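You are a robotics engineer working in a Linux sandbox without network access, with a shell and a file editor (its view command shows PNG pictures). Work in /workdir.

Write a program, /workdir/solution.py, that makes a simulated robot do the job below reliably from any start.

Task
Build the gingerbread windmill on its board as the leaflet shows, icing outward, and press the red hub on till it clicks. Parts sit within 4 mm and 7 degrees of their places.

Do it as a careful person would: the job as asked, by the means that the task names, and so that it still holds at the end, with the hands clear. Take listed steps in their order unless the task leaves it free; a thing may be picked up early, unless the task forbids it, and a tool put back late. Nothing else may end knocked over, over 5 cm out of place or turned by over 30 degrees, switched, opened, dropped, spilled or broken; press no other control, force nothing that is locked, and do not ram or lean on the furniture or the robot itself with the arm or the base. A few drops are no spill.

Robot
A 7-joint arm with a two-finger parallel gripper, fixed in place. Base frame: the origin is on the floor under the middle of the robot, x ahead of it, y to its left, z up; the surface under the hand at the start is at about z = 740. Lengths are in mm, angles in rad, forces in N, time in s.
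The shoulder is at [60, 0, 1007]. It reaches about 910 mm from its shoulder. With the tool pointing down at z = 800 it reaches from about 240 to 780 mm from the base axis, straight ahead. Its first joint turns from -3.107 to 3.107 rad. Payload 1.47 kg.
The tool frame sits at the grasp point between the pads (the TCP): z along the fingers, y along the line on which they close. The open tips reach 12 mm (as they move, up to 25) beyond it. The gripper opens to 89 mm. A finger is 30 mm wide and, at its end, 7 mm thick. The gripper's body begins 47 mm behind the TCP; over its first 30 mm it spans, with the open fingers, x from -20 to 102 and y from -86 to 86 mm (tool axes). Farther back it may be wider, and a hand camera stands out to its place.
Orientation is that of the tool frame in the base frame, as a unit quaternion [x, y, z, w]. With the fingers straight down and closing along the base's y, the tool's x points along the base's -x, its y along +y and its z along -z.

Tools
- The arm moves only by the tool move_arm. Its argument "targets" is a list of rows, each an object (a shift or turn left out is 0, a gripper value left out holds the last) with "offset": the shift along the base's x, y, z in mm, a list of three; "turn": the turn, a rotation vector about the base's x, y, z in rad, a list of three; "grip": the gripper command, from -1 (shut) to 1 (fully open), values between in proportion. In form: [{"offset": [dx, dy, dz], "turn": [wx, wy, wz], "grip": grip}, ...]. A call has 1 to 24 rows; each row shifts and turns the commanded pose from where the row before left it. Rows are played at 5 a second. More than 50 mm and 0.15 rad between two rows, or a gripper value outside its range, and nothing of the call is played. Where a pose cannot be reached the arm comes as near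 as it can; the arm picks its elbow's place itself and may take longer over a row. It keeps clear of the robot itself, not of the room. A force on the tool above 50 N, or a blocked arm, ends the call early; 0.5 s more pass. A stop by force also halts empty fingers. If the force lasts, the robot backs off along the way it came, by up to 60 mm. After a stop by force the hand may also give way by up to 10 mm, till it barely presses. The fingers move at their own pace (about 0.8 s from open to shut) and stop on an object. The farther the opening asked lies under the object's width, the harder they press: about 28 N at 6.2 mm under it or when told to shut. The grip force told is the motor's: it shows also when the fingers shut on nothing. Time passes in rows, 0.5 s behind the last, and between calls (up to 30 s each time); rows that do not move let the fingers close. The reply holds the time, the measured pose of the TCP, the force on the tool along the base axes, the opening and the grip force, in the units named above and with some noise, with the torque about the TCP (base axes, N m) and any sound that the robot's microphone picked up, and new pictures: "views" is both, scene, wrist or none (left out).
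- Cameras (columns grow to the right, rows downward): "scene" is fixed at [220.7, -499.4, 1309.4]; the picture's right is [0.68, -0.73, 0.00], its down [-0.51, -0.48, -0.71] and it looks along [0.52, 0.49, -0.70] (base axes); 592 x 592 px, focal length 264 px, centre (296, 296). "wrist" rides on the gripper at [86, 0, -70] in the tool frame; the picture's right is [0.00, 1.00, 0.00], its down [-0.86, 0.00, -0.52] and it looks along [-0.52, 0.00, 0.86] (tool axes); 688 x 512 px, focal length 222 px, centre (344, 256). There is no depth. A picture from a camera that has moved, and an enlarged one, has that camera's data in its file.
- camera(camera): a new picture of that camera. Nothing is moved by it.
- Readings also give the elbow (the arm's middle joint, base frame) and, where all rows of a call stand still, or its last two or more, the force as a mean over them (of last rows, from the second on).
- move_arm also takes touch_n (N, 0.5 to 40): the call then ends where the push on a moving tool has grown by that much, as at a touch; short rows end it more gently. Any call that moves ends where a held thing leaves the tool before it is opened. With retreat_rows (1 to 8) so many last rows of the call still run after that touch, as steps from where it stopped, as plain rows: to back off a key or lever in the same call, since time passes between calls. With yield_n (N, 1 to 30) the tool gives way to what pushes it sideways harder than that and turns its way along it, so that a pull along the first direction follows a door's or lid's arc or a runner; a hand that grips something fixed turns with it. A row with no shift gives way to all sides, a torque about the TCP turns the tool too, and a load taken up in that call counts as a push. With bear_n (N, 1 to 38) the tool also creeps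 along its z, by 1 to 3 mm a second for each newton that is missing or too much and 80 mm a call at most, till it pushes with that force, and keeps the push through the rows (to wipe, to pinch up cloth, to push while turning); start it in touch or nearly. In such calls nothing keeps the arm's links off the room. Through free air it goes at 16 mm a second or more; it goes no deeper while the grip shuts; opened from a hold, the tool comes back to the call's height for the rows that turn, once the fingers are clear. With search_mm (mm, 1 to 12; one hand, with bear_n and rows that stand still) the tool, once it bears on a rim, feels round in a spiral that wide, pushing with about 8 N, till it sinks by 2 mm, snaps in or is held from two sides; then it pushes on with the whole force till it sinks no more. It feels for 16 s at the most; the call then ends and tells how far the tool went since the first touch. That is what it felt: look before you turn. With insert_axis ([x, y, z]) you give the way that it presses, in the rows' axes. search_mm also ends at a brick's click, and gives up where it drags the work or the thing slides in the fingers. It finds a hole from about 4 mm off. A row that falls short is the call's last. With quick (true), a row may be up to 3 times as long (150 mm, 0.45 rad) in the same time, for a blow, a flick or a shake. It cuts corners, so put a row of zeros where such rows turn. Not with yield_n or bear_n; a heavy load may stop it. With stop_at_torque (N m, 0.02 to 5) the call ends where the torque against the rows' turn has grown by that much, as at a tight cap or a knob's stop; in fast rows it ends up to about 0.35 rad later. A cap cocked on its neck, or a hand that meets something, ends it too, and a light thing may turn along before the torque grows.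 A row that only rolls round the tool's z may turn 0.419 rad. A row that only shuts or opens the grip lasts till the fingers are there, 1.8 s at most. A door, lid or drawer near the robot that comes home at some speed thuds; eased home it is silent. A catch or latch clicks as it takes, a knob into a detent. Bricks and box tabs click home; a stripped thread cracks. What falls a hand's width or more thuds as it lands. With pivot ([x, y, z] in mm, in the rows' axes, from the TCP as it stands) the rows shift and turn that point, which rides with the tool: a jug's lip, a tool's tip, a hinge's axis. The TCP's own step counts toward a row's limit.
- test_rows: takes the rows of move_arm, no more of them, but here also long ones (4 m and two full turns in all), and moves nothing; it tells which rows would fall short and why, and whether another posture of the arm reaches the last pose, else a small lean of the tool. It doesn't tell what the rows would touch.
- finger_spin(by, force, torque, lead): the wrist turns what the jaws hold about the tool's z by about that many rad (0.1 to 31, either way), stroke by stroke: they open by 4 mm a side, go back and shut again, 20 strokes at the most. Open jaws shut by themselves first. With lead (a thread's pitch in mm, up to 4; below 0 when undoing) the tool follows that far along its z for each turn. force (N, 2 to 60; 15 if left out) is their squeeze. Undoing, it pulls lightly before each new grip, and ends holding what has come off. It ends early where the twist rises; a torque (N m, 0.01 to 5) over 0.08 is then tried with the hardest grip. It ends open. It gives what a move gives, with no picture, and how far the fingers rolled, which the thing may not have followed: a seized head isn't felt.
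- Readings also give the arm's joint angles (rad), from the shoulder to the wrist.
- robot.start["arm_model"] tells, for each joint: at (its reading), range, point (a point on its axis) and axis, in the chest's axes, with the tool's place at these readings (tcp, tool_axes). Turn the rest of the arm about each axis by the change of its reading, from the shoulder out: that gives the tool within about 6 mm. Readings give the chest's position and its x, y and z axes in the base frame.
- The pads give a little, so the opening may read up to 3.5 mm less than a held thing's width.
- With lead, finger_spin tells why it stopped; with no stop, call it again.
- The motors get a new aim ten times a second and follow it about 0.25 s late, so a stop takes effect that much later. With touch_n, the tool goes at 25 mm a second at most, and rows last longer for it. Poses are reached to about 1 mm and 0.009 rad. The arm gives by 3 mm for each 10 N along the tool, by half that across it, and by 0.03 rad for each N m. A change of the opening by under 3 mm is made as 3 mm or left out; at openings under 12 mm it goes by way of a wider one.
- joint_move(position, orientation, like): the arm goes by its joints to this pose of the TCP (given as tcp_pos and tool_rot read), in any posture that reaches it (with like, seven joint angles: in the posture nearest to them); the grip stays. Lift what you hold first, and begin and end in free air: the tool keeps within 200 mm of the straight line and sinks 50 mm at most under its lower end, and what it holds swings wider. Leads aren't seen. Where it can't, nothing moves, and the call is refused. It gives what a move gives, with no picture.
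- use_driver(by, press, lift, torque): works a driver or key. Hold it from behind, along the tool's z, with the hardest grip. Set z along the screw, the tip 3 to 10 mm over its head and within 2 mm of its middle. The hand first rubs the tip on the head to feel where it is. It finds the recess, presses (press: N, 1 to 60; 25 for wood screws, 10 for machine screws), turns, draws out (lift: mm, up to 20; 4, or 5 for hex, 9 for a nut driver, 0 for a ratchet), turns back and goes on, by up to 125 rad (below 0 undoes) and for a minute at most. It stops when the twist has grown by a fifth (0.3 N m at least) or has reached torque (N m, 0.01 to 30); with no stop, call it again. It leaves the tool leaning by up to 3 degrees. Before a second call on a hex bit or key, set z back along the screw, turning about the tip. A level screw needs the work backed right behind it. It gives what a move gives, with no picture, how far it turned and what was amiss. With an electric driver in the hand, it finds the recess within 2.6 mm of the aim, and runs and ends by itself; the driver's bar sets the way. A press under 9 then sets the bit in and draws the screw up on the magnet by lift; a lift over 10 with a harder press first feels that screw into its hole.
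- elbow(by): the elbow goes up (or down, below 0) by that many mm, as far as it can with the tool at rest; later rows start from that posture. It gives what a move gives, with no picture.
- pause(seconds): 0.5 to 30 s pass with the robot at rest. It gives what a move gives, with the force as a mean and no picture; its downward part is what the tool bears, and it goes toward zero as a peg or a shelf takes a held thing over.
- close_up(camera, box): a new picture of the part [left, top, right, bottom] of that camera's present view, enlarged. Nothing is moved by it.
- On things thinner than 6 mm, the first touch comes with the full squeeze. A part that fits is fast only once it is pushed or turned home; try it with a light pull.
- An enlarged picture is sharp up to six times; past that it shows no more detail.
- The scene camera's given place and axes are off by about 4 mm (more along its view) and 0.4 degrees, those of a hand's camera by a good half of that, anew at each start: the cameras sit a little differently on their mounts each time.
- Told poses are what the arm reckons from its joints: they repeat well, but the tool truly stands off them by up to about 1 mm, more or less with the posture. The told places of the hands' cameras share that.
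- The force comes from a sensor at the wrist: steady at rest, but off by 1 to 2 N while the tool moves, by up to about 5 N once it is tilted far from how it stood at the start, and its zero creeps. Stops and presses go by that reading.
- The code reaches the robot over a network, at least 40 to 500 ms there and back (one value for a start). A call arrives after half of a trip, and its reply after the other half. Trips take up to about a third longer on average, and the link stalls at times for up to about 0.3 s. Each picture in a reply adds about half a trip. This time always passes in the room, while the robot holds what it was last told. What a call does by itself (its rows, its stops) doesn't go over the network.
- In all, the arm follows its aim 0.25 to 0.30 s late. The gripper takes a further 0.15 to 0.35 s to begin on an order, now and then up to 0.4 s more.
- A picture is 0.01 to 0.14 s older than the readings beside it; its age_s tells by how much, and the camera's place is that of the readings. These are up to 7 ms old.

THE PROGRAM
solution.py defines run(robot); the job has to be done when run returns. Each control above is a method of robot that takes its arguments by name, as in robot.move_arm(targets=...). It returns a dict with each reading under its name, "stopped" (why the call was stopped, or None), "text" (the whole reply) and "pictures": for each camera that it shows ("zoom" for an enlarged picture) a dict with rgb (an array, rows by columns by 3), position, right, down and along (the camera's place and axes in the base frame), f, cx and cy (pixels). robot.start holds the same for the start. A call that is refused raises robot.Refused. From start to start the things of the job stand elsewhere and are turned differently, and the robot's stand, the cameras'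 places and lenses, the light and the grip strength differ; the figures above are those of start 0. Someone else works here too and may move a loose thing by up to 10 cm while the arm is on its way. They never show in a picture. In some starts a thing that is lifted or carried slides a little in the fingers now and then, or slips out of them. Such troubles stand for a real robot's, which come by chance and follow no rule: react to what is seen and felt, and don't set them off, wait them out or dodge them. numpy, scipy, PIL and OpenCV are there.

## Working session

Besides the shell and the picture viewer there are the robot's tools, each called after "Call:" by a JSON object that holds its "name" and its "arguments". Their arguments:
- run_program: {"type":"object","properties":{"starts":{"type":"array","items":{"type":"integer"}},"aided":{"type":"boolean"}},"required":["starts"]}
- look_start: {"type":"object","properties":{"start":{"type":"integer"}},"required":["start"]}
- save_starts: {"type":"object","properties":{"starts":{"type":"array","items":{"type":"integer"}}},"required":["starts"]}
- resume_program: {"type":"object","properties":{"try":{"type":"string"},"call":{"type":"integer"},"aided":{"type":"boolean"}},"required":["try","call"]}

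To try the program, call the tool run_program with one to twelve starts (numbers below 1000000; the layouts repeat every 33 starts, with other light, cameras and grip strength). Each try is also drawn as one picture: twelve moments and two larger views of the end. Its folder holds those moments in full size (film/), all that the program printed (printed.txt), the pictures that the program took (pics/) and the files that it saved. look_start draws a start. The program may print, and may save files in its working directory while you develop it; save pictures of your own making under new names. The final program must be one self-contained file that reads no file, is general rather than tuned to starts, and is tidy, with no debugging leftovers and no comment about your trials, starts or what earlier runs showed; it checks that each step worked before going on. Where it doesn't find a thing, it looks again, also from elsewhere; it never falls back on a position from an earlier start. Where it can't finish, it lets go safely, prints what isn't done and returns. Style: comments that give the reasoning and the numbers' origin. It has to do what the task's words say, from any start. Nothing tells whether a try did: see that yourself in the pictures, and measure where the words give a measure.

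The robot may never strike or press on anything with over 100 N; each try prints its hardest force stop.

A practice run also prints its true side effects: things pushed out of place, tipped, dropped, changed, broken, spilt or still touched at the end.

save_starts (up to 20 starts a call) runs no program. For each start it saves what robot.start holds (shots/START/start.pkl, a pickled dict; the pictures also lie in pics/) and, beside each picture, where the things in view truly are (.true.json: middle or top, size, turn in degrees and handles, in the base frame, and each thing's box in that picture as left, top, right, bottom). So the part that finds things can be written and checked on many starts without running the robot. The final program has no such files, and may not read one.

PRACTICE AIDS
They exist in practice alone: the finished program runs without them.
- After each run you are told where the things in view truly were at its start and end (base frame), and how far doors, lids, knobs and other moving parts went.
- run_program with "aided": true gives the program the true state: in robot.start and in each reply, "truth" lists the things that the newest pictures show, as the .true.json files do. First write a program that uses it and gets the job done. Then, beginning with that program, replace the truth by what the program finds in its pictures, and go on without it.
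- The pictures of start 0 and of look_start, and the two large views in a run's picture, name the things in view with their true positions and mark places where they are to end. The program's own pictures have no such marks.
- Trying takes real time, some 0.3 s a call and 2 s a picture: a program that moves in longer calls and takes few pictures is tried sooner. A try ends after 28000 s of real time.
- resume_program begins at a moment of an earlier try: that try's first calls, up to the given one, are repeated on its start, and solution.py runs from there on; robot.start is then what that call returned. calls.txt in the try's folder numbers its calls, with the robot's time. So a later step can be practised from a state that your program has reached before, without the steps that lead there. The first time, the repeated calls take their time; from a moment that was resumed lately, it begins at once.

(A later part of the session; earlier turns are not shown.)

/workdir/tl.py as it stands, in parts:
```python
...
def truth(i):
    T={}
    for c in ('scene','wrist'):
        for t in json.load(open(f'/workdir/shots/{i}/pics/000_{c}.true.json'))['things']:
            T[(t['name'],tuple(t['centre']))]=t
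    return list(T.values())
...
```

```bash
cd /workdir && cat src/f_arm.py src/g_rig.py
```

```text
# ------------------------------------------------------------- hand and arm

def reach_of_tips(opening):
    """How far the tips stand beyond the TCP: the fingers swing outward and back as they open."""
    return float(np.interp(opening, (20, 45, 70, 89), (25, 23.5, 18, 12)))


@functools.lru_cache(maxsize=None)
def hand_boxes(opening):
    """The hand as boxes (pose in the tool frame, half sizes), from the pads to the camera."""
    def box(x, y, z):
        low, high = np.sort([x, y, z], 1).T
        return pose((low + high) / 2), (high - low) / 2

    def link(a, b, half_width):
        a, b = np.r_[0, a], np.r_[0, b]
        return frame((a + b) / 2, EX, b - a), np.array([half_width, 7, np.linalg.norm(b - a) / 2 + 5])

    inner, tip = opening / 2, reach_of_tips(opening)
    boxes = [box((-15, 15), (side * inner, side * (inner + 7)), (tip - 38, tip)) for side in (1, -1)]
    boxes += [box((-8, 8), (side * inner, side * (inner + 13.5)), (tip - 40, tip - 8)) for side in (1, -1)]
    for side in (1, -1):
        knuckle = (side * (inner + 11), tip - 45)
        boxes += [link(knuckle, (side * (inner + 37), tip - 68), 8), link(knuckle, (side * 14, -58), 14),
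                  link((side * (inner + 37), tip - 68), (side * 40, -78), 8)]
    boxes += [box((-21, 27), (-51, 51), (-110, -47)), box((-42, 42), (-45, 45), (-170, -100)),
              box((-58, -20), (-16, 16), (-120, -78)), box((30, 80), (-10, 10), (-130, -90)),
              box((68, 108), (-24, 24), (-105, -61))]
    return np.array([T for T, _ in boxes]), np.array([half for _, half in boxes])


@functools.lru_cache(maxsize=None)
def hand_solid(opening):
    """The hand as it hides things from its own camera (which is its last box)."""
    solid = Solid()
    for T, half in list(zip(*hand_boxes(opening)))[:-4]:
        solid.box(*np.c_[-half, half], "hand", T)
    return solid.done()


def box_distance(places, halves, points):
    """The least distance from any of the points to any of the boxes; below 0 inside."""
    if len(points) == 0:
        return np.inf
    beyond = np.abs((points - places[:, None, :3, 3]) @ places[:, :3, :3]) - halves[:, None]
    return float(np.min(np.linalg.norm(np.maximum(beyond, 0), axis=-1) + np.minimum(beyond.max(-1), 0)))


class Arm:
    """The arm's kinematics, for many postures at once."""

    MARGIN = 0.12       # rad that are kept from the joints' limits
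    STRETCH = 0.50      # the least bend of the elbow joint; the arm is fully stretched at about 0.39

    def __init__(self, start):
        model, chest = start["arm_model"], frame(start["chest position"], *np.array(start["chest axes"])[[0, 2]])
        self.at = np.array(model["at"])
        self.low, self.high = (np.array(model["range"]) + (self.MARGIN, -self.MARGIN)).T
        self.low[3] = self.STRETCH
        self.points, self.axes = apply(chest, model["point"]), unit(model["axis"]) @ chest[:3, :3].T
        self.tool = chest @ frame(model["tcp"], *np.array(model["tool_axes"])[[0, 2]])
        self.cross = np.cross(np.eye(3), self.axes[:, None])
        self.shoulder = self.points[0]

    def forward(self, q):
        """The tool's pose, and a point and the direction of each joint's axis."""
        angle = (q - self.at)[..., None, None]
        turns = np.eye(3) + np.sin(angle) * self.cross + (1 - np.cos(angle)) * (self.cross @ self.cross)
        T = np.tile(np.eye(4), (len(q), 1, 1))
        points, axes = np.empty((2, len(q), 7, 3))
        for k, point in enumerate(self.points):
            R = T[:, :3, :3]
            points[:, k], axes[:, k] = R @ point + T[:, :3, 3], R @ self.axes[k]
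            T[:, :3, :3] = R @ turns[:, k]
            T[:, :3, 3] = points[:, k] - T[:, :3, :3] @ point
        return T @ self.tool, points, axes

    def follow(self, goals, q, rounds=30):
        """Postures near q that reach the goals, and which of them do (damped least squares)."""
        q, busy = np.clip(q, self.low, self.high), np.arange(len(q))
        for _ in range(rounds):
            T, points, axes = self.forward(q[busy])
            turn = Rotation.from_matrix(goals[busy, :3, :3] @ T[:, :3, :3].transpose(0, 2, 1)).as_rotvec()
            error = np.c_[(goals[busy, :3, 3] - T[:, :3, 3]) / 300, turn]
            size = np.linalg.norm(error, axis=1)
            J = np.concatenate([np.cross(axes, T[:, None, :3, 3] - points) / 300, axes], 2)
            pull = (J @ error[..., None])[..., 0]
            J[((q[busy] <= self.low) & (pull < 0)) | ((q[busy] >= self.high) & (pull > 0))] = 0
            damping = np.eye(6) * (1e-4 + 0.05 * size ** 2)[:, None, None]
            step = (J @ np.linalg.solve(J.transpose(0, 2, 1) @ J + damping, error[..., None]))[..., 0]
            step *= np.minimum(1, 0.5 / (np.abs(step).max(1) + 1e-9))[:, None]
            q[busy] = np.clip(q[busy] + step, self.low, self.high)
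            busy = busy[size > 1e-3]
            if len(busy) == 0:
                break
        return q, ~np.isin(np.arange(len(q)), busy)

    def strain(self, q):
        """How awkward postures are: elbow off to the side, arm stretched, joints near their limits."""
        near_limit = np.maximum(0.45 - np.minimum(q - self.low, self.high - q), 0)
        straight_wrist = np.maximum(0.5 - np.abs(q[:, 5] + 0.2), 0)
        return (0.5 * q[:, 2] ** 2 + 0.1 * q[:, 4] ** 2 + np.sum(near_limit ** 2 * (5, 5, 5, 10, 5, 5, 10), 1)
                + 3 * straight_wrist ** 2)

    def postures(self, goals):
        """The easiest posture for each goal, out of several beginnings, and its strain (inf: out of reach)."""
        best, strain = np.zeros((len(goals), 7)), np.full(len(goals), np.inf)
        wrist = goals[:, :3, 3] - 250 * goals[:, :3, 2] - self.shoulder
        bearing = np.arctan2(wrist[:, 1], wrist[:, 0])
        roll = (bearing - np.arctan2(goals[:, 1, 0], goals[:, 0, 0]) + np.pi) % (2 * np.pi) - np.pi
        for swing, other_way in ((0, 0), (0, 1), (0.7, 0), (-0.7, 0)):
            q = np.tile([0, 0.2, swing, 1.4, 0, 1.2, 0], (len(goals), 1))
            q[:, 0], q[:, 6] = bearing - 0.5 * swing, roll - other_way * 2 * np.pi * np.sign(roll)
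            todo = np.flatnonzero((strain > 0.4) & (np.linalg.norm(wrist, axis=1) < 760))
            if len(todo):
                q, reached = self.follow(goals[todo], q[todo])
                better = reached & (self.strain(q) < strain[todo])
                best[todo[better]], strain[todo[better]] = q[better], self.strain(q)[better]
        return best, strain

# ---------------------------------------------------------- moving and seeing

TABLE = 740         # height of the table's top, as given


class Trouble(Exception):
    """A step has not worked out; the message says how."""


class Dropped(Trouble):
    """The part has left the fingers."""


def spread(shift, turn):
    """Six spreads, from those of the shift (mm) and of the turn (degrees)."""
    return np.r_[np.broadcast_to(shift, 3), np.broadcast_to(turn, 3) * DEG]


class Rig:
    """The robot, with what it knows of the things round it."""

    def __init__(self, robot):
        self.robot, self.arm = robot, Arm(robot.start)
        self.lens = robot.start["pictures"]["wrist"]
        self.mount = Body("wrist camera", None, MOUNT, HAND)
        self.white = np.ones(3)
        self.things = []        # all that stands on the table or is held
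        self.held = None
        self.hold = Body("hold", None, np.eye(4), HAND)     # sits between the pads and carries the held part
        self.read(robot.start)

    def read(self, reply):
        self.tool = pose(reply["tcp_pos"], Rotation.from_quat(reply["tool_rot"]).as_rotvec())
        self.q, self.opening = np.array(reply["joint angles"]), reply["opening"]
        self.force, self.stopped, self.text = np.array(reply["ft_force"]), reply["stopped"], reply["text"]
        # The pads give by up to 3.5 mm, so jaws that have shut farther than that are empty.
        if self.held and self.opening < self.held.width - 4:
            raise Dropped(f"the {self.let_go().name} slipped out of the fingers")

    def let_go(self):
        part, self.held = self.held, None
        part.place, part.parent = part.at(self.tool), None
        return part

    # Keeping clear

    def cloud(self, but=(), near=None, within=400):
        """Surface points of the things that stand about."""
        clouds = [np.zeros((0, 3))]
        for thing in self.things:
            if thing not in but and thing is not self.held:
                clouds.append(apply(thing.at(), thing.solid.cloud))
        points = np.vstack(clouds)
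        return points if near is None else points[np.linalg.norm(points - near, axis=1) < within]

    def hand_room(self, tool, opening, cloud, load=None, enough=25):
        """The room (counted up to `enough`) round the hand and its load, to a cloud and to the table."""
        places, halves = hand_boxes(round(opening))
        if load is not None:
            solid, place = load
            places = np.r_[places, [place @ pose(solid.middle)]]
            halves = np.r_[halves, [(solid.high - solid.low) / 2]]
        extent = np.einsum("kij,kj->ki", np.abs(places[:, :3, :3]), halves) + enough
        points = apply(inv(tool), cloud)
        points = points[np.all((points > (places[:, :3, 3] - extent).min(0))
                               & (points < (places[:, :3, 3] + extent).max(0)), 1)]
        placed = tool @ places
        lowest = np.min(placed[:, 2, 3] - np.sum(np.abs(placed[:, 2, :3]) * halves, 1))
        # Only the fingers are known to a millimetre; all else has to keep 4 mm more.
        return min(enough, lowest - TABLE, box_distance(places[:4], halves[:4], points),
                   box_distance(places[4:], halves[4:], points) - 4)

    def arm_room(self, q, cloud):
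        """The same for the links from the elbow to the flange, which are some 60 mm in radius."""
        T, joints, _ = self.arm.forward(q)
        chain = np.stack([joints[:, 3], joints[:, 5], joints[:, 6], T[:, :3, 3] - 200 * T[:, :3, 2]], 1)
        line = np.linspace(chain[:, :-1], chain[:, 1:], 8).reshape(-1, 3)
        cloud = cloud[cloud[:, 2] > line[:, 2].min() - 100]
        nearest = cKDTree(cloud).query(line)[0].min() if len(cloud) else np.inf
        return min(nearest, line[:, 2].min() - TABLE) - 60

    def load(self):
        return self.held and (self.held.solid, self.held.at(np.eye(4)))

    def free(self, tools, margin):
        cloud = self.cloud()
        return all(self.hand_room(T, self.opening, cloud, self.load(), margin + 1) >= margin for T in tools)

    # Moving

    def glide(self, *legs, **options):
        """Go along straight legs (goal, mm a row). Tells whether nothing stopped the tool."""
        rows, at = [], self.tool
        for goal, pace in legs:
            shift, turn = goal[:3, 3] - at[:3, 3], turn_of(goal @ inv(at))
            count = int(np.ceil(max(np.linalg.norm(shift) / pace, np.linalg.norm(turn) / min(0.12, pace / 150), 1e-3)))
            rows += [dict(offset=(shift / count).tolist(), turn=(turn / count).tolist())] * count
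            at = goal
        for first in range(0, len(rows), 24):
            self.read(self.robot.move_arm(targets=rows[first:first + 24], **options))
            if self.stopped:
                return False
        return True

    def jaws(self, opening):
        """The opening follows the command in proportion, from 0 to 89 mm."""
        self.read(self.robot.move_arm(targets=[dict(grip=float(np.clip(opening / 44.5 - 1, -1, 1)))]))

    def perches(self, tool, q):
        """Poses (with postures) that a straight, free line joins to this one, the nearest first."""
        inward = unit((self.arm.shoulder - tool[:3, 3]) * (1, 1, 0))
        ways = [up * EZ + back * inward for up, back in ((40, 0), (40, 40), (90, 0), (90, 70), (150, 40), (150, 130),
                                                        (220, 100), (220, 220), (300, 150))]
        goals = np.array([shifted(tool, way) for way in ways])
        postures, reached = self.arm.follow(goals, np.tile(q, (len(goals), 1)))
        room = self.hand_room(tool, self.opening, self.cloud(), self.load())
        return [(tool, q)] + [(T, p) for T, p, ok in zip(goals, postures, reached)
                              if ok and self.free([between(tool, T, s) for s in np.linspace(0.15, 1, 7)], min(room - 1, 8))]

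    def swing_is_free(self, a, b, cloud):
        """Joints that turn evenly from a to b must keep 25 mm all round; the model is good to 6 mm."""
        q = np.linspace(a, b, 2 + int(np.abs(b - a).max() / 0.06))
        tools = self.arm.forward(q)[0]
        order = np.argsort(tools[:, 2, 3])
        return self.arm_room(q, cloud) > 25 and all(
            self.hand_room(T, self.opening, cloud, self.load(), 26) > 25 for T in tools[order])

    def travel(self, goal, q):
        """Go to a pose and posture: out of the near things in a line, over by the joints, in again in a line."""
        cloud = self.cloud()[::3]
        starts, ends = self.perches(self.tool, self.q), self.perches(goal, q)
        pairs = sorted(itertools.product(starts, ends), key=lambda p: gap(p[0][0], self.tool)[0] + gap(p[1][0], goal)[0])
        for (start, a), (end, b) in pairs:
            if self.swing_is_free(a, b, cloud):
                break
        else:
            raise Trouble("there is no free way for the arm")
        if start is not self.tool:
            self.glide((start, 35))
        self.swing(end, b)
        if end is not goal and not self.glide((goal, 30)):
            raise Trouble(f"the arm was stopped on its way ({self.stopped})")

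    def swing(self, goal, q, depth=0):
        """A move by the joints; one that strays far from the straight line is made in halves."""
        tools = self.arm.forward(np.linspace(self.q, q, 9))[0][:, :3, 3]
        stray = np.linalg.norm(tools - np.linspace(tools[0], tools[-1], 9), axis=1).max()
        try:
            if stray > 160 or tools[:, 2].min() < min(tools[0, 2], tools[-1, 2]) - 35:
                raise self.robot.Refused("too wide a swing")
            self.read(self.robot.joint_move(position=goal[:3, 3].tolist(), like=q.tolist(),
                                            orientation=Rotation.from_matrix(goal[:3, :3]).as_quat().tolist()))
        except self.robot.Refused as refusal:
            if depth == 3:
                raise Trouble(f"the arm cannot make a move ({refusal})")
            half = (self.q + q) / 2
            self.swing(self.arm.forward(half[None])[0][0], half, depth + 1)
            self.swing(goal, q, depth + 1)
        if self.stopped:
            raise Trouble(f"the arm was stopped on its way ({self.stopped})")

    def visit(self, tools, margin=30):
        """Go to the best of some free poses; earlier ones are preferred. Tells whether there was one."""
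        tools = np.array(tools)
        q, strain = self.arm.postures(tools)
        cost = strain + 0.03 * np.arange(len(q)) + 0.05 * np.abs(q - self.q).max(1)
        for k in np.argsort(cost)[:np.isfinite(cost).sum()]:
            if self.free([tools[k]], margin) and self.arm_room(q[[k]], self.cloud()) > 30:
                self.travel(tools[k], q[k])
                return True
        return False

    # Seeing

    def aimed(self, point, bearing, slope, distance):
        """The tool's pose that has the camera look at a point along a bearing, `slope` off straight down."""
        sight = level(bearing) * np.sin(slope) - EZ * np.cos(slope)
        return frame(point - sight * distance, level(bearing - np.pi / 2), sight) @ inv(MOUNT)

    def picture(self, points=None):
        """A wrist picture, enlarged (six times at most) to as much as holds the given points."""
        size = np.array(self.lens["rgb"].shape[1::-1])
        if points is not None:
            p = apply(inv(self.mount.at(self.tool)), points)
            pixels = np.clip(p[:, :2] / np.maximum(p[:, 2:], 10) * self.lens["f"] + size / 2, 0, size)
            half = size * np.clip(np.max((np.ptp(pixels, axis=0) + 30) / size), 1 / 6, 1) / 2
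            middle = np.clip((pixels.min(0) + pixels.max(0)) / 2, half, size - half)
        if points is None or half[0] > 0.45 * size[0]:
            picture = self.robot.camera(camera="wrist")["pictures"]["wrist"]
        else:
            box = np.r_[middle - half, middle + half].tolist()
            picture = self.robot.close_up(camera="wrist", box=box)["pictures"]["zoom"]
        return View(picture, self.mount, self.tool, self.opening, self.white)

    def hiding(self, view):
        return self.things + [Body("hand", hand_solid(round(view.opening)), np.eye(4), HAND)]

    def fit(self, views, seen, free, **options):
        return Fit(views, seen, free, self.hiding, **options)
```

```bash
cd /workdir && cat src/h_find.py src/i_grasp.py; cat lib.py dev2.py t1.py e2.py
```

```text
# ------------------------------------------------------------ finding things

def feature(view, name):
    """For each pixel, 0 to 1: a stuff's colour, or a local contrast that no colour cast changes."""
    logs = np.log(cv2.GaussianBlur(view.rgb, (0, 0), 0.7) + 6)
    light, patch = logs.mean(-1), np.ones((11, 11), np.uint8)
    if name == "bluish":
        blue = logs[..., 2] - logs[..., 0]
        return np.clip((cv2.morphologyEx(blue, cv2.MORPH_TOPHAT, patch) - 0.05) / 0.15, 0, 1) * (
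            blue > np.median(blue))
    dark = np.clip((cv2.morphologyEx(light, cv2.MORPH_BLACKHAT, patch) - 0.05) / 0.3, 0, 1)
    if name == "dark":
        return dark
    if name == "print":
        paper = likeness(cv2.dilate(view.rgb, patch), STUFFS.index("paper"))
        return paper * np.minimum(8 * cv2.blur(dark, (21, 21)), 1)
    alike = likeness(cv2.GaussianBlur(view.rgb, (0, 0), 0.7), STUFFS.index(name))
    if name == "sack":      # marzipan is yellower (0.15 on this scale) than the trays' wood (0.07)
        return alike * np.clip((logs @ np.float32([-1, 2, -1]) - 0.08) / 0.05, 0, 1)
    return alike


class Chart:
    """What some views show, laid onto level planes, but for what known bodies hide."""

    def __init__(self, views, known, centre, reach, cell):
        self.views, self.cell = views, cell
        steps = np.arange(-reach, reach + 1, cell)
        self.grid = np.stack(np.meshgrid(centre[0] + steps, centre[1] + steps, [0.0]), -1)[:, :, 0]
        self.clear = [np.float32(view.render(known(view))[1] < 0) for view in views]
        self.features, self.layers = {}, {}

    def layer(self, name, z):
        if name not in self.features:
            self.features[name] = [np.float32(feature(view, name)) for view in self.views]
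        if (name, z) not in self.layers:
            total, weight = 0, 0
            for view, image, clear in zip(self.views, self.features[name], self.clear):
                pixels, depth = view.project(self.grid + EZ * z)
                blur = max(0.5, 0.5 * self.cell * view.f / np.median(np.abs(depth)))
                both = view.sample(cv2.GaussianBlur(np.dstack([image * clear, clear]), (0, 0), blur), pixels)
                both *= view.inside(pixels, depth)[..., None]
                total, weight = total + both[..., 0], weight + both[..., 1]
            self.layers[name, z] = np.float32(total / np.maximum(weight, 0.5))
        return self.layers[name, z]

    def search(self, marks, floor, turns, count=1, apart=60):
        """The level poses on a floor at which marks (feature, points, weight) fit best, with their scores."""
        size = int(max(np.linalg.norm(points[:, :2], axis=1).max() for _, points, _ in marks) / self.cell) + 2
        best, best_yaw = np.full((2,) + self.grid.shape[:2], -np.inf)
        for yaw in np.arange(turns) * 2 * np.pi / turns:
            kernels = collections.defaultdict(lambda: np.zeros((2 * size + 1,) * 2, np.float32))
            for name, points, weight in marks:
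                x, y, z = np.round(apply(pose(turn=EZ * yaw), points) / self.cell / (1, 1, 3)).astype(int).T
                for height in np.unique(z):
                    here = z == height
                    np.add.at(kernels[name, floor + 3 * self.cell * height], (y[here] + size, x[here] + size),
                              weight / len(points))
            score = sum(cv2.filter2D(self.layer(*key), -1, kernel, borderType=cv2.BORDER_CONSTANT)
                        for key, kernel in kernels.items())
            best_yaw[score > best] = yaw
            best = np.maximum(best, score)
        found = []
        for _ in range(count):
            at = np.unravel_index(best.argmax(), best.shape)
            found.append((best[at], pose(self.grid[at] + EZ * floor, EZ * best_yaw[at])))
            best[np.linalg.norm(self.grid - self.grid[at], axis=-1) < apart] = -np.inf
        return found


def patch(x, y, z=0, step=8):
    """Points all over a level rectangle."""
    return np.array(list(itertools.product(*(np.linspace(a, b, 1 + int((b - a) / step)) for a, b in (x, y)), [z])))


def rim(x, y, z=0):
    """Points round a level rectangle of these half sizes."""
    return np.vstack([patch((-x, x), (s * y, s * y), z, 4) for s in (1, -1)]
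                     + [patch((s * x, s * x), (-y, y), z, 4) for s in (1, -1)])


def board_marks():
    """Blue rails on blank icing, inside a dark rim."""
    rails = SOLIDS["board"].cloud[SOLIDS["board"].cloud[:, 2] > 4][::4]
    icing = patch((-135, 135), (-95, 95))
    blank = icing[cKDTree(rails).query(icing)[0] > 14]
    return [("bluish", rails, 1), ("bluish", blank, -1), ("dark", rim(149, 109), 0.7), ("dark", blank, -0.7)]


def rack_pose(packing, kind):
    height, pitch = RESTING.get(kind, (0, 0))
    return pose((*packing[kind], height), EX * pitch)


def tray_marks(packing):
    """Wood with the biscuits standing on it, and no wood round it."""
    biscuits = np.vstack([apply(rack_pose(packing, kind), SOLIDS[kind].cloud[::12])
                          for kind in ("wall", "gable", "roof")])
    biscuits = biscuits[biscuits[:, 2] < 80]
    other_way = biscuits * (-1, -1, 1)
    return [("wood", patch((-135, 135), (-146, 146), step=15), 1), ("wood", rim(160, 171), -1),
            ("bread", biscuits, 1), ("bread", other_way, -0.5)]


def leaflet_marks():
    """The lower part of a printed sheet, with bare table before it and beside it."""
    sheet = patch((-195, 195), (10, 100), step=15)
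    sheet[:, 2] = sheet[:, 1] * 257 / 140
    beside = np.vstack([patch((s * 235, s * 235), (0, 50)) for s in (1, -1)])
    beside[:, 2] = beside[:, 1] * 257 / 140
    return [("print", sheet, 1), ("print", patch((-195, 195), (-45, -25), step=15), -0.7), ("print", beside, -0.3)]


def sack_marks():
    return [("sack", patch((-6, 6), (-6, 6), 16, 3), 1), ("sack", rim(27, 27, 16), -1)]

# ------------------------------------------------------- choosing the grasps

# pose: the tool in the part's frame; width: of the part between the pads; depth: how far the tips pass its top.
Grasp = collections.namedtuple("Grasp", "cost pose width depth")
# A way to take a part or to set it down: the part's pose, and the shift that frees it from its rack or seat.
Berth = collections.namedtuple("Berth", "cost pose out tag", defaults=[None])
Stance = collections.namedtuple("Stance", "cost berth q")
Plan = collections.namedtuple("Plan", "cost grasp pick drop")

PLAY = 10           # the jaws stand this much wider than the part when they come and go
STANDOFF = 12       # free way left before a part or a seat, for the last look
ACROSS = pose(turn=EZ * np.pi / 2)


def pinches(solid, contact, width, plane, tilts, depths, step):
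    """Grasps that close along y of `plane`, on `contact` points that lie in its x and z.

    The tool comes from above, tilted within that plane. A grasp is better the more of the contact
    the pads cover, the shorter the lever of the part's weight, and the more upright the tool.
    """
    found = []
    palm = [a[-5:] for a in hand_boxes(round(width))]
    for tilt, side in itertools.product(tilts, (1, -1)):
        base = plane @ pose(turn=EY * tilt * DEG) @ frame((0, 0, 0), side * EX, -EZ)
        across, _, along = apply(inv(base), contact).T
        body = apply(inv(base), solid.cloud[::2])
        for x, depth in itertools.product(np.arange(-90, 91, step), depths):
            strip = np.abs(across - x) < 14
            if not strip.any():
                continue
            tip = along[strip].min() + depth
            tcp = np.array([x, 0, tip - reach_of_tips(width)])
            covered = strip & (along < tip - 1)
            if covered.any() and box_distance(*palm, body - tcp) > 5:
                lever = np.linalg.norm((contact[covered].mean(0) - contact.mean(0))[:2])
                # The camera sees the part's foot better when the tilt brings the camera down.
                cost = 0.5 * (tilt / 45) ** 2 + 0.3 * (lever / 50) ** 2 + 0.004 * max(-side * tilt, 0)
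                top = body[np.abs(body[:, 0] - x) < 20, 2].min()
                found.append((covered.sum(), cost, base @ pose(tcp), tip - top))
    most = max(f[0] for f in found)
    return sorted((Grasp(cost + 1.5 * (1 - n / most) ** 2, T, width, depth) for n, cost, T, depth in found
                   if n > 0.18 * most), key=lambda g: g.cost)


def face_points(solid):
    """Points all over the middle plane of a biscuit."""
    loops = [np.float32(loop[:, [0, 2]]) for loop in next(f for f in solid.faces if f[1][1] < -0.99)[0]]
    grid = patch(*np.c_[solid.low, solid.high][[0, 2]], step=2)[:, :2]
    return np.array([(x, 0, z) for x, z in grid if sum(cv2.pointPolygonTest(p, (x, z), False) > 0 for p in loops) == 1])


@functools.lru_cache(maxsize=None)
def grasps_of(kind):
    """Biscuits are taken by their faces, round parts across their axis."""
    if kind == "hub ends":
        disc = patch((-12, 12), (-12, 12), step=1.5)[:, [0, 2, 1]]
        disc = disc[np.linalg.norm(disc, axis=1) < 11] - 8 * EY
        return pinches(SOLIDS["hub"], disc, 16, pose(-8 * EY), [0], (9, 10), 30)
    solid = SOLIDS[kind]
    if kind == "sack":
        return pinches(solid, np.linspace(3 * EZ, 20 * EZ, 18), 28, FLAT, (0, 15, 30, 45, 55, 62), (9, 13, 17, 21), 6)
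    if kind in ("axle", "hub", "stick"):
        ends, width, depths = dict(axle=((-COLLAR, 0), 24, (7, 10, 14)), hub=((-15, 0), 24, (9, 13, 17)),
                                   stick=((-50, 50), 16, (5, 7, 10, 14)))[kind]
        return pinches(solid, np.linspace(*ends, 30)[:, None] * EY, width, ACROSS, range(-40, 41, 10), depths,
                       10 if kind == "stick" else 2)
    return pinches(solid, face_points(solid), 2 * HALF, FLAT, range(-60, 61, 15), (17, 23, 30), 10)


def backed(tool, grasp):
    """The tool drawn back along its fingers till they are clear of the part."""
    return tool @ pose(-EZ * (grasp.depth + STANDOFF))


def stances(rig, grasps, berths):
    """For each grasp, the berths at which the arm can come, go and free the part, the easiest first."""
    pairs = list(itertools.product(grasps, berths))
    tools = np.array([berth.pose @ grasp.pose for grasp, berth in pairs])
    q, cost = rig.arm.postures(tools)
    for others in ([backed(T, grasp) for T, (grasp, _) in zip(tools, pairs)],
                   [shifted(T, berth.out) for T, (_, berth) in zip(tools, pairs)]):
        alive = np.flatnonzero(np.isfinite(cost))
        if len(alive):
            there, reached = rig.arm.follow(np.array(others)[alive], q[alive])
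            steady = reached & (np.abs(there - q[alive]).max(1) < 1)
            cost[alive] = np.where(steady, np.maximum(cost[alive], rig.arm.strain(there)), np.inf)
    found = [Stance(c + berth.cost, berth, posture) for c, (_, berth), posture in zip(cost, pairs, q)]
    return [sorted(found[k:k + len(berths)], key=lambda s: s.cost) for k in range(0, len(found), len(berths))]


def roomiest(rig, grasp, options, cloud, limit):
    """The cheapest stance under a limit, once tight places are paid for. The pads may come closer than the rest."""
    best = Stance(limit, None, None)
    for stance in options:
        if stance.cost >= best.cost:
            break
        tool, opening = stance.berth.pose @ grasp.pose, grasp.width + PLAY
        near = cloud[np.linalg.norm(cloud - tool[:3, 3], axis=1) < 350]
        poses = [(tool, opening), (tool, grasp.width), (between(tool, backed(tool, grasp), 0.5), opening),
                 (backed(tool, grasp), opening)] + [(shifted(tool, stance.berth.out * s), grasp.width) for s in (0.5, 1)]
        room = np.inf
        for T, gape in poses:
            room = min(room, rig.hand_room(T, gape, near, enough=8))
            if room < 0.7:
                break
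        cost = stance.cost + 0.8 * (1 - room / 8) ** 2
        if room >= 0.7 and cost < best.cost and rig.arm_room(stance.q[None], cloud[::3]) > 20:
            best = stance._replace(cost=cost)
    return best if best.berth else None


def plan(rig, part, grasps, picks, drops):
    """The cheapest grasp that serves at both ends, or None."""
    cloud, best = rig.cloud(but=[part]), Plan(1e3, None, None, None)
    size = max(8, 160 // max(len(picks), len(drops)))
    for first in range(0, len(grasps), size):
        batch = [g for g in grasps[first:first + size] if g.cost < best.cost - 0.15]
        if not batch:
            break
        rows = zip(batch, stances(rig, batch, picks), stances(rig, batch, drops))
        for grasp, here, there in sorted(rows, key=lambda r: r[0].cost + r[1][0].cost + r[2][0].cost):
            drop = roomiest(rig, grasp, there, cloud, best.cost - grasp.cost - here[0].cost)
            pick = drop and roomiest(rig, grasp, here, cloud, best.cost - grasp.cost - drop.cost)
            if pick:
                best = Plan(grasp.cost + pick.cost + drop.cost, grasp, pick, drop)
    return best if best.grasp else None
import glob,pickle,time,os
for _f in sorted(glob.glob('/workdir/src/[a-w]_*.py')): exec(compile(open(_f).read(),_f,'exec'))
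np.set_printoptions(precision=2,suppress=True,linewidth=170)
from tl import truth,start
from vis import mont
def true_layout(i):
    T=truth(i); g=lambda n:[t for t in T if n in t['name']]
    b=g('windmill board')[0]; B=pose((*b['centre'][:2],754),EZ*b['yaw']*DEG)
    gs=sorted(g('gable'),key=lambda t:-heading(t['centre']))
    trays=[pose((*t['centre'][:2],748),EZ*t['yaw']*DEG)@pose((-PACKING[k]['gable'][0],-PACKING[k]['gable'][1],0)) for k,t in enumerate(gs)]
    return B,trays,g('sack')
import numpy as np,cv2
def overlay(fit,vi,sc=1):
    v=fit.views[vi]; im=np.clip(v.rgb,0,255).astype(np.uint8).copy()
    if sc!=1: im=cv2.resize(im,None,fx=sc,fy=sc,interpolation=cv2.INTER_CUBIC)
    for p in fit.probes:
        if p.view is v and hasattr(p,'trust'):
            for px,t,c in zip(p.pixels,p.trust,p.contour):
                cv2.circle(im,tuple(np.round(((px+.5)*sc-.5)*8).astype(int)),8,((0,255,0) if c else (0,255,255)) if t>.15 else (255,0,255),-1,cv2.LINE_AA,3)
    return im
from lib import *
from dev2 import overlay
ims=[]
for s in (2,3,9,12,17,20,22,25,27,31):
    Ps=pickle.load(open(f'runs/010_start{s}/S.pkl','rb')); t=time.time()
    mount=Body('m',None,MOUNT,HAND); H=[Body('hand',hand_solid(89),np.eye(4),HAND)]
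    V=[View(p,mount,None,89) for p in Ps]
    B,tr,sk=true_layout(s); b=Body('b',SOLIDS['board'],B)
    px=np.vstack([v.rgb[(o==0)&(st==STUFFS.index('icing'))] for v in V for _,o,st in [v.render([b]+H)]]); w=np.median(px,0)
    V=[View(p,mount,None,89,w/185) for p in Ps]
    ch=Chart(V,lambda v:H,B[:3,3],750,8)
    R=[ch.search(tray_marks(PACKING[k]),748,72,2,250) for k in (0,1)]
    pair=max((p for p in itertools.product(*R) if gap(p[0][1],p[1][1])[0]>250),key=lambda p:p[0][0]+p[1][0])
    T=[Body('t',TRAYS[k],pair[k][1]) for k in (0,1)]; Pp=[[Body(n,SOLIDS[n],rack_pose(PACKING[k],n),T[k]) for n in PACKING[k]] for k in (0,1)]
    al=H+T+Pp[0]+Pp[1]+[b]
    for k in (0,1):
        f=Fit(V,[T[k]]+Pp[k],{T[k]:spread((6,6,1),(0,0,2.5))},lambda v:al); print(s,'tray %.2f'%pair[k][0],twist(inv(tr[k])@T[k].place)[[0,1,2,5]]*[1,1,1,57],np.array(list(f.support.values())))
    ch=Chart(V,lambda v:al,B[:3,3],750,8)
    r=ch.search(leaflet_marks(),748,72,3,150); out=[]
    for a,P_ in r:
        L=Body('l',LEAFLET,P_); f=Fit(V,[L],{L:spread((15,10,1),(0,0,3))},lambda v:al); out.append((f.support[L]*min(1,f.length[L]/400),a,L,f))
    print('   leaf',['%.2f %.2f %s'%(a,c,(twist(inv(B)@L.place)[[0,1,5]]*[1,1,57]).round()) for a,c,L,f in out])
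    _,_,L,f=max(out,key=lambda o:o[0]+o[1]); ims.append(overlay(f,1)[:300])
    ch4=Chart(V,lambda v:H+Pp[0]+Pp[1]+[L],B[:3,3],750,4)
    r=ch4.search(sack_marks(),744,1,4,30); print('   sack',['%.2f %d'%(a,min(np.hypot(*(T[:2,3]-q['centre'][:2])) for q in sk)) for a,T in r],round(time.time()-t,1))
mont(ims,3,'v/a.png',.8)

def run(robot):
    import pickle
    rig = Rig(robot); L = []
    rig.glide((shifted(rig.tool, EZ * max(1, 1110 - rig.tool[2, 3])), 45))
    for az in (-35, 25, 85):
        at = rig.arm.shoulder * (1, 1, 0) + level(az * DEG) * 430 + EZ * TABLE
        rig.visit([rig.aimed(at, az * DEG, 0, 500)])
        L.append(robot.camera(camera='wrist')['pictures']['wrist'])
    pickle.dump(L, open('S.pkl', 'wb'))
    c = np.array(robot.start['pictures']['scene']['position'])
    if abs(c[1]) > 600 and c[2] < 1400 and c[0] > 300:
        rig.visit([rig.aimed(c, heading(c), 95 * DEG, 350)]); robot.camera(camera='wrist')
    print(rig.text)
```

View /workdir/start0/pics/000_scene.png

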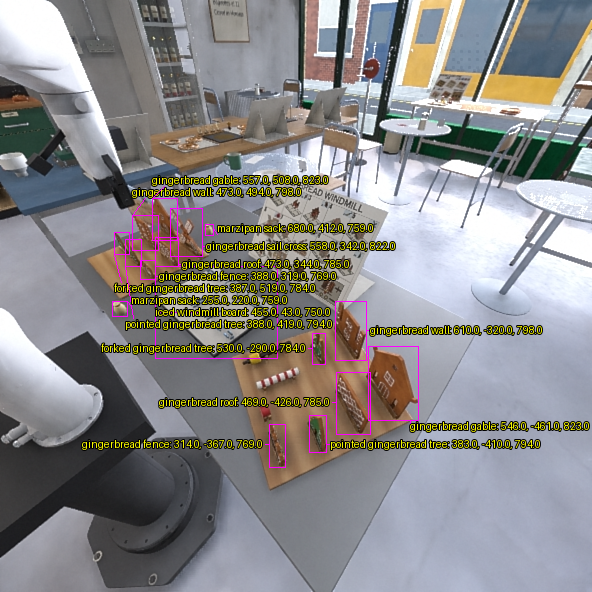

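```bash
cd /workdir && ls runs runs/006_start0 runs/010_start2 v pics; cat tl.py vis.py mont.py; python3 -c "
from tl import *
import json
for t in truth(0): print(json.dumps(t)[:400])
"
```

```text
pics:

runs:
003_start0
004_start0
005_start0
006_start0
007_start0
008_start0
009_start0
010_start12
010_start17
010_start2
010_start20
010_start22
010_start25
010_start27
010_start3
010_start31
010_start9

runs/006_start0:
L.pkl
calls.txt
film
film.png
pics
printed.txt
solution.py

runs/010_start2:
S.pkl
calls.txt
film
film.png
pics
printed.txt
solution.py

v:
a.png
b.png
c.png
m_s.png
m_w.png
import json,pickle,numpy as np
def truth(i):
    T={}
    for c in ('scene','wrist'):
        for t in json.load(open(f'/workdir/shots/{i}/pics/000_{c}.true.json'))['things']:
            T[(t['name'],tuple(t['centre']))]=t
    return list(T.values())
def start(i): return pickle.load(open(f'/workdir/shots/{i}/start.pkl','rb'))
import pickle,numpy as np,cv2
from PIL import Image
def load(f): return {n:P for n,P,*_ in pickle.load(open(f,'rb'))}
def proj(P,X):
    v=(np.asarray(X,float)-P['position'])@np.array([P['right'],P['down'],P['along']]).T
    return np.stack([P['f']*v[...,0]/v[...,2]+P['cx'],P['f']*v[...,1]/v[...,2]+P['cy']],-1)
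def rect(P,o,ex,ey,xr,yr,s,grid=10):
    xs=np.arange(xr[0],xr[1],1/s); ys=np.arange(yr[1],yr[0],-1/s)
    X=np.array(o,float)+xs[None,:,None]*np.array(ex,float)+ys[:,None,None]*np.array(ey,float)
    uv=(proj(P,X)-.5).astype(np.float32)
    im=cv2.remap(P['rgb'],uv[...,0],uv[...,1],cv2.INTER_CUBIC)
    if grid:
        g=im.copy()
        for x in range(int(np.ceil(xr[0]/grid))*grid,int(xr[1]),grid):
            c=int(round((x-xr[0])*s)); cv2.line(g,(c,0),(c,im.shape[0]),(0,255,255),1); cv2.putText(im,str(x),(c+2,12),0,.4,(255,255,0),1);cv2.putText(g,str(x),(c+2,12),0,.4,(255,255,0),1)
        for y in range(int(np.ceil(yr[0]/grid))*grid,int(yr[1]),grid):
            c=int(round((yr[1]-y)*s)); cv2.line(g,(0,c),(im.shape[1],c),(0,255,255),1); cv2.putText(im,str(y),(2,c-2),0,.4,(255,255,0),1);cv2.putText(g,str(y),(2,c-2),0,.4,(255,255,0),1)
        im=cv2.addWeighted(im,.7,g,.3,0)
    return im
def mont(ims,cols,out,scale=1):
    w=max(i.shape[1] for i in ims); h=max(i.shape[0] for i in ims)
    M=np.zeros((h*((len(ims)+cols-1)//cols),w*cols,3),np.uint8)
    for k,im in enumerate(ims): M[(k//cols)*h:(k//cols)*h+im.shape[0],(k%cols)*w:(k%cols)*w+im.shape[1]]=im
    if scale!=1: M=cv2.resize(M,None,fx=scale,fy=scale,interpolation=cv2.INTER_AREA)
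    Image.fromarray(M).save(out)
import sys,glob
from PIL import Image
out=sys.argv[1]; cols=int(sys.argv[2]); fs=sys.argv[3:]
ims=[Image.open(f).convert('RGB') for f in fs]
w=max(i.size[0] for i in ims); h=max(i.size[1] for i in ims)
M=Image.new('RGB',(w*cols,h*((len(ims)+cols-1)//cols)))
for k,im in enumerate(ims): M.paste(im,((k%cols)*w,(k//cols)*h))
M.save(out)
{"name": "iced windmill board", "centre": [455.0, 43.0, 750.0], "size": [300.0, 220.0, 21.0], "yaw": 91.0, "tilt": 0, "foot_top_z": [740.0, 761.0], "box": [184, 169, 361, 277]}
{"name": "gingerbread wall", "centre": [473.0, 494.0, 798.0], "size": [110.0, 7.0, 100.0], "yaw": -90.0, "tilt": 0, "foot_top_z": [748.0, 848.0], "box": [483, 236, 586, 268]}
{"name": "gingerbread gable", "centre": [557.0, 508.0, 823.0], "size": [133.0, 7.0, 150.0], "yaw": -90.0, "tilt": 0, "foot_top_z": [748.0, 898.0], "box": [476, 272, 573, 328]}
{"name": "gingerbread roof", "centre": [473.0, 344.0, 785.0], "size": [100.0, 7.0, 74.0], "yaw": -90.0, "tilt": 0, "foot_top_z": [748.0, 822.0], "box": [410, 237, 480, 259]}
{"name": "forked gingerbread tree", "centre": [387.0, 519.0, 784.0], "size": [60.0, 7.0, 72.0], "yaw": -90.0, "tilt": 0, "foot_top_z": [748.0, 820.0], "box": [526, 193, 588, 211]}
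{"name": "pointed gingerbread tree", "centre": [388.0, 419.0, 794.0], "size": [60.0, 7.0, 92.0], "yaw": -90.0, "tilt": 0, "foot_top_z": [748.0, 840.0], "box": [470, 193, 523, 215]}
{"name": "gingerbread fence", "centre": [388.0, 319.0, 769.0], "size": [66.0, 7.0, 43.0], "yaw": -90.0, "tilt": 0, "foot_top_z": [748.0, 791.0], "box": [413, 194, 459, 205]}
{"name": "marzipan sack", "centre": [680.0, 412.0, 759.0], "size": [28.0, 28.0, 38.0], "yaw": -41.0, "tilt": 0, "foot_top_z": [740.0, 778.0]}
{"name": "gingerbread wall", "centre": [610.0, -320.0, 798.0], "size": [110.0, 7.0, 100.0], "yaw": -114.0, "tilt": 0, "foot_top_z": [748.0, 848.0], "box": [60, 287, 161, 334]}
{"name": "gingerbread gable", "centre": [546.0, -461.0, 823.0], "size": [133.0, 7.0, 150.0], "yaw": -114.0, "tilt": 0, "foot_top_z": [748.0, 898.0], "box": [0, 262, 85, 316]}
{"name": "gingerbread roof", "centre": [469.0, -426.0, 785.0], "size": [100.0, 7.0, 74.0], "yaw": -114.0, "tilt": 0, "foot_top_z": [748.0, 822.0], "box": [0, 228, 76, 267]}
{"name": "forked gingerbread tree", "centre": [530.0, -290.0, 784.0], "size": [60.0, 7.0, 72.0], "yaw": -114.0, "tilt": 0, "foot_top_z": [748.0, 820.0], "box": [92, 259, 147, 287]}
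{"name": "pointed gingerbread tree", "centre": [383.0, -410.0, 794.0], "size": [60.0, 7.0, 92.0], "yaw": -114.0, "tilt": 0, "foot_top_z": [748.0, 840.0], "box": [0, 187, 43, 207]}
{"name": "gingerbread fence", "centre": [314.0, -367.0, 769.0], "size": [66.0, 7.0, 43.0], "yaw": -114.0, "tilt": 0, "foot_top_z": [748.0, 791.0], "box": [0, 145, 42, 165]}
{"name": "marzipan sack", "centre": [255.0, 220.0, 759.0], "size": [28.0, 28.0, 38.0], "yaw": -117.0, "tilt": 0, "foot_top_z": [740.0, 778.0], "box": [372, 93, 394, 117]}
{"name": "gingerbread sail cross", "centre": [558.0, 342.0, 822.0], "size": [147.0, 7.0, 147.0], "yaw": -90.0, "tilt": 0, "foot_top_z": [748.0, 895.0], "box": [394, 275, 493, 327]}
```

```bash
cd /workdir && for r in 003 004 005; do ls runs/${r}_start0/pics | grep png | tr '\n' ' '; echo; done; cat runs/010_start2/calls.txt | cut -c1-200; tail -5 runs/010_start2/printed.txt
```

```text
000_scene.png 000_wrist.png 001_zoom.png 002_zoom.png 003_zoom.png 004_zoom.png 005_zoom.png 006_zoom.png 007_zoom.png 008_zoom.png 009_zoom.png 
000_scene.png 000_wrist.png 002_wrist.png 003_scene.png 004_zoom.png 005_zoom.png 006_zoom.png 007_zoom.png 
000_scene.png 000_wrist.png 002_wrist.png 003_zoom.png 004_zoom.png 005_zoom.png 006_zoom.png 007_zoom.png 008_zoom.png 009_zoom.png 010_zoom.png 011_zoom.png 012_zoom.png 014_zoom.png 015_zoom.png 016_zoom.png 017_zoom.png 
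1 0.8 s move_arm
2 2.9 s joint_move
3 5.0 s joint_move
4 5.1 s camera
5 7.1 s joint_move
6 7.2 s camera
7 9.4 s joint_move
8 9.4 s camera
finger_force: 0.0
joint angles: [1.445, -0.698, 0.03, 2.37, 0.026, 0.927, -0.017]
elbow: [40.0, -147.1, 1265.2]
chest position: [0.0, 0.3, 1006.9]
chest axes: [[1.0, 0.0, 0.0], [0.0, 1.0, 0.0], [0.0, 0.0, 1.0]]
```

```bash
cd /workdir && python3 mont.py v/a.png 2 runs/005_start0/pics/003_zoom.png runs/005_start0/pics/004_zoom.png
```

```text
(no output)
```

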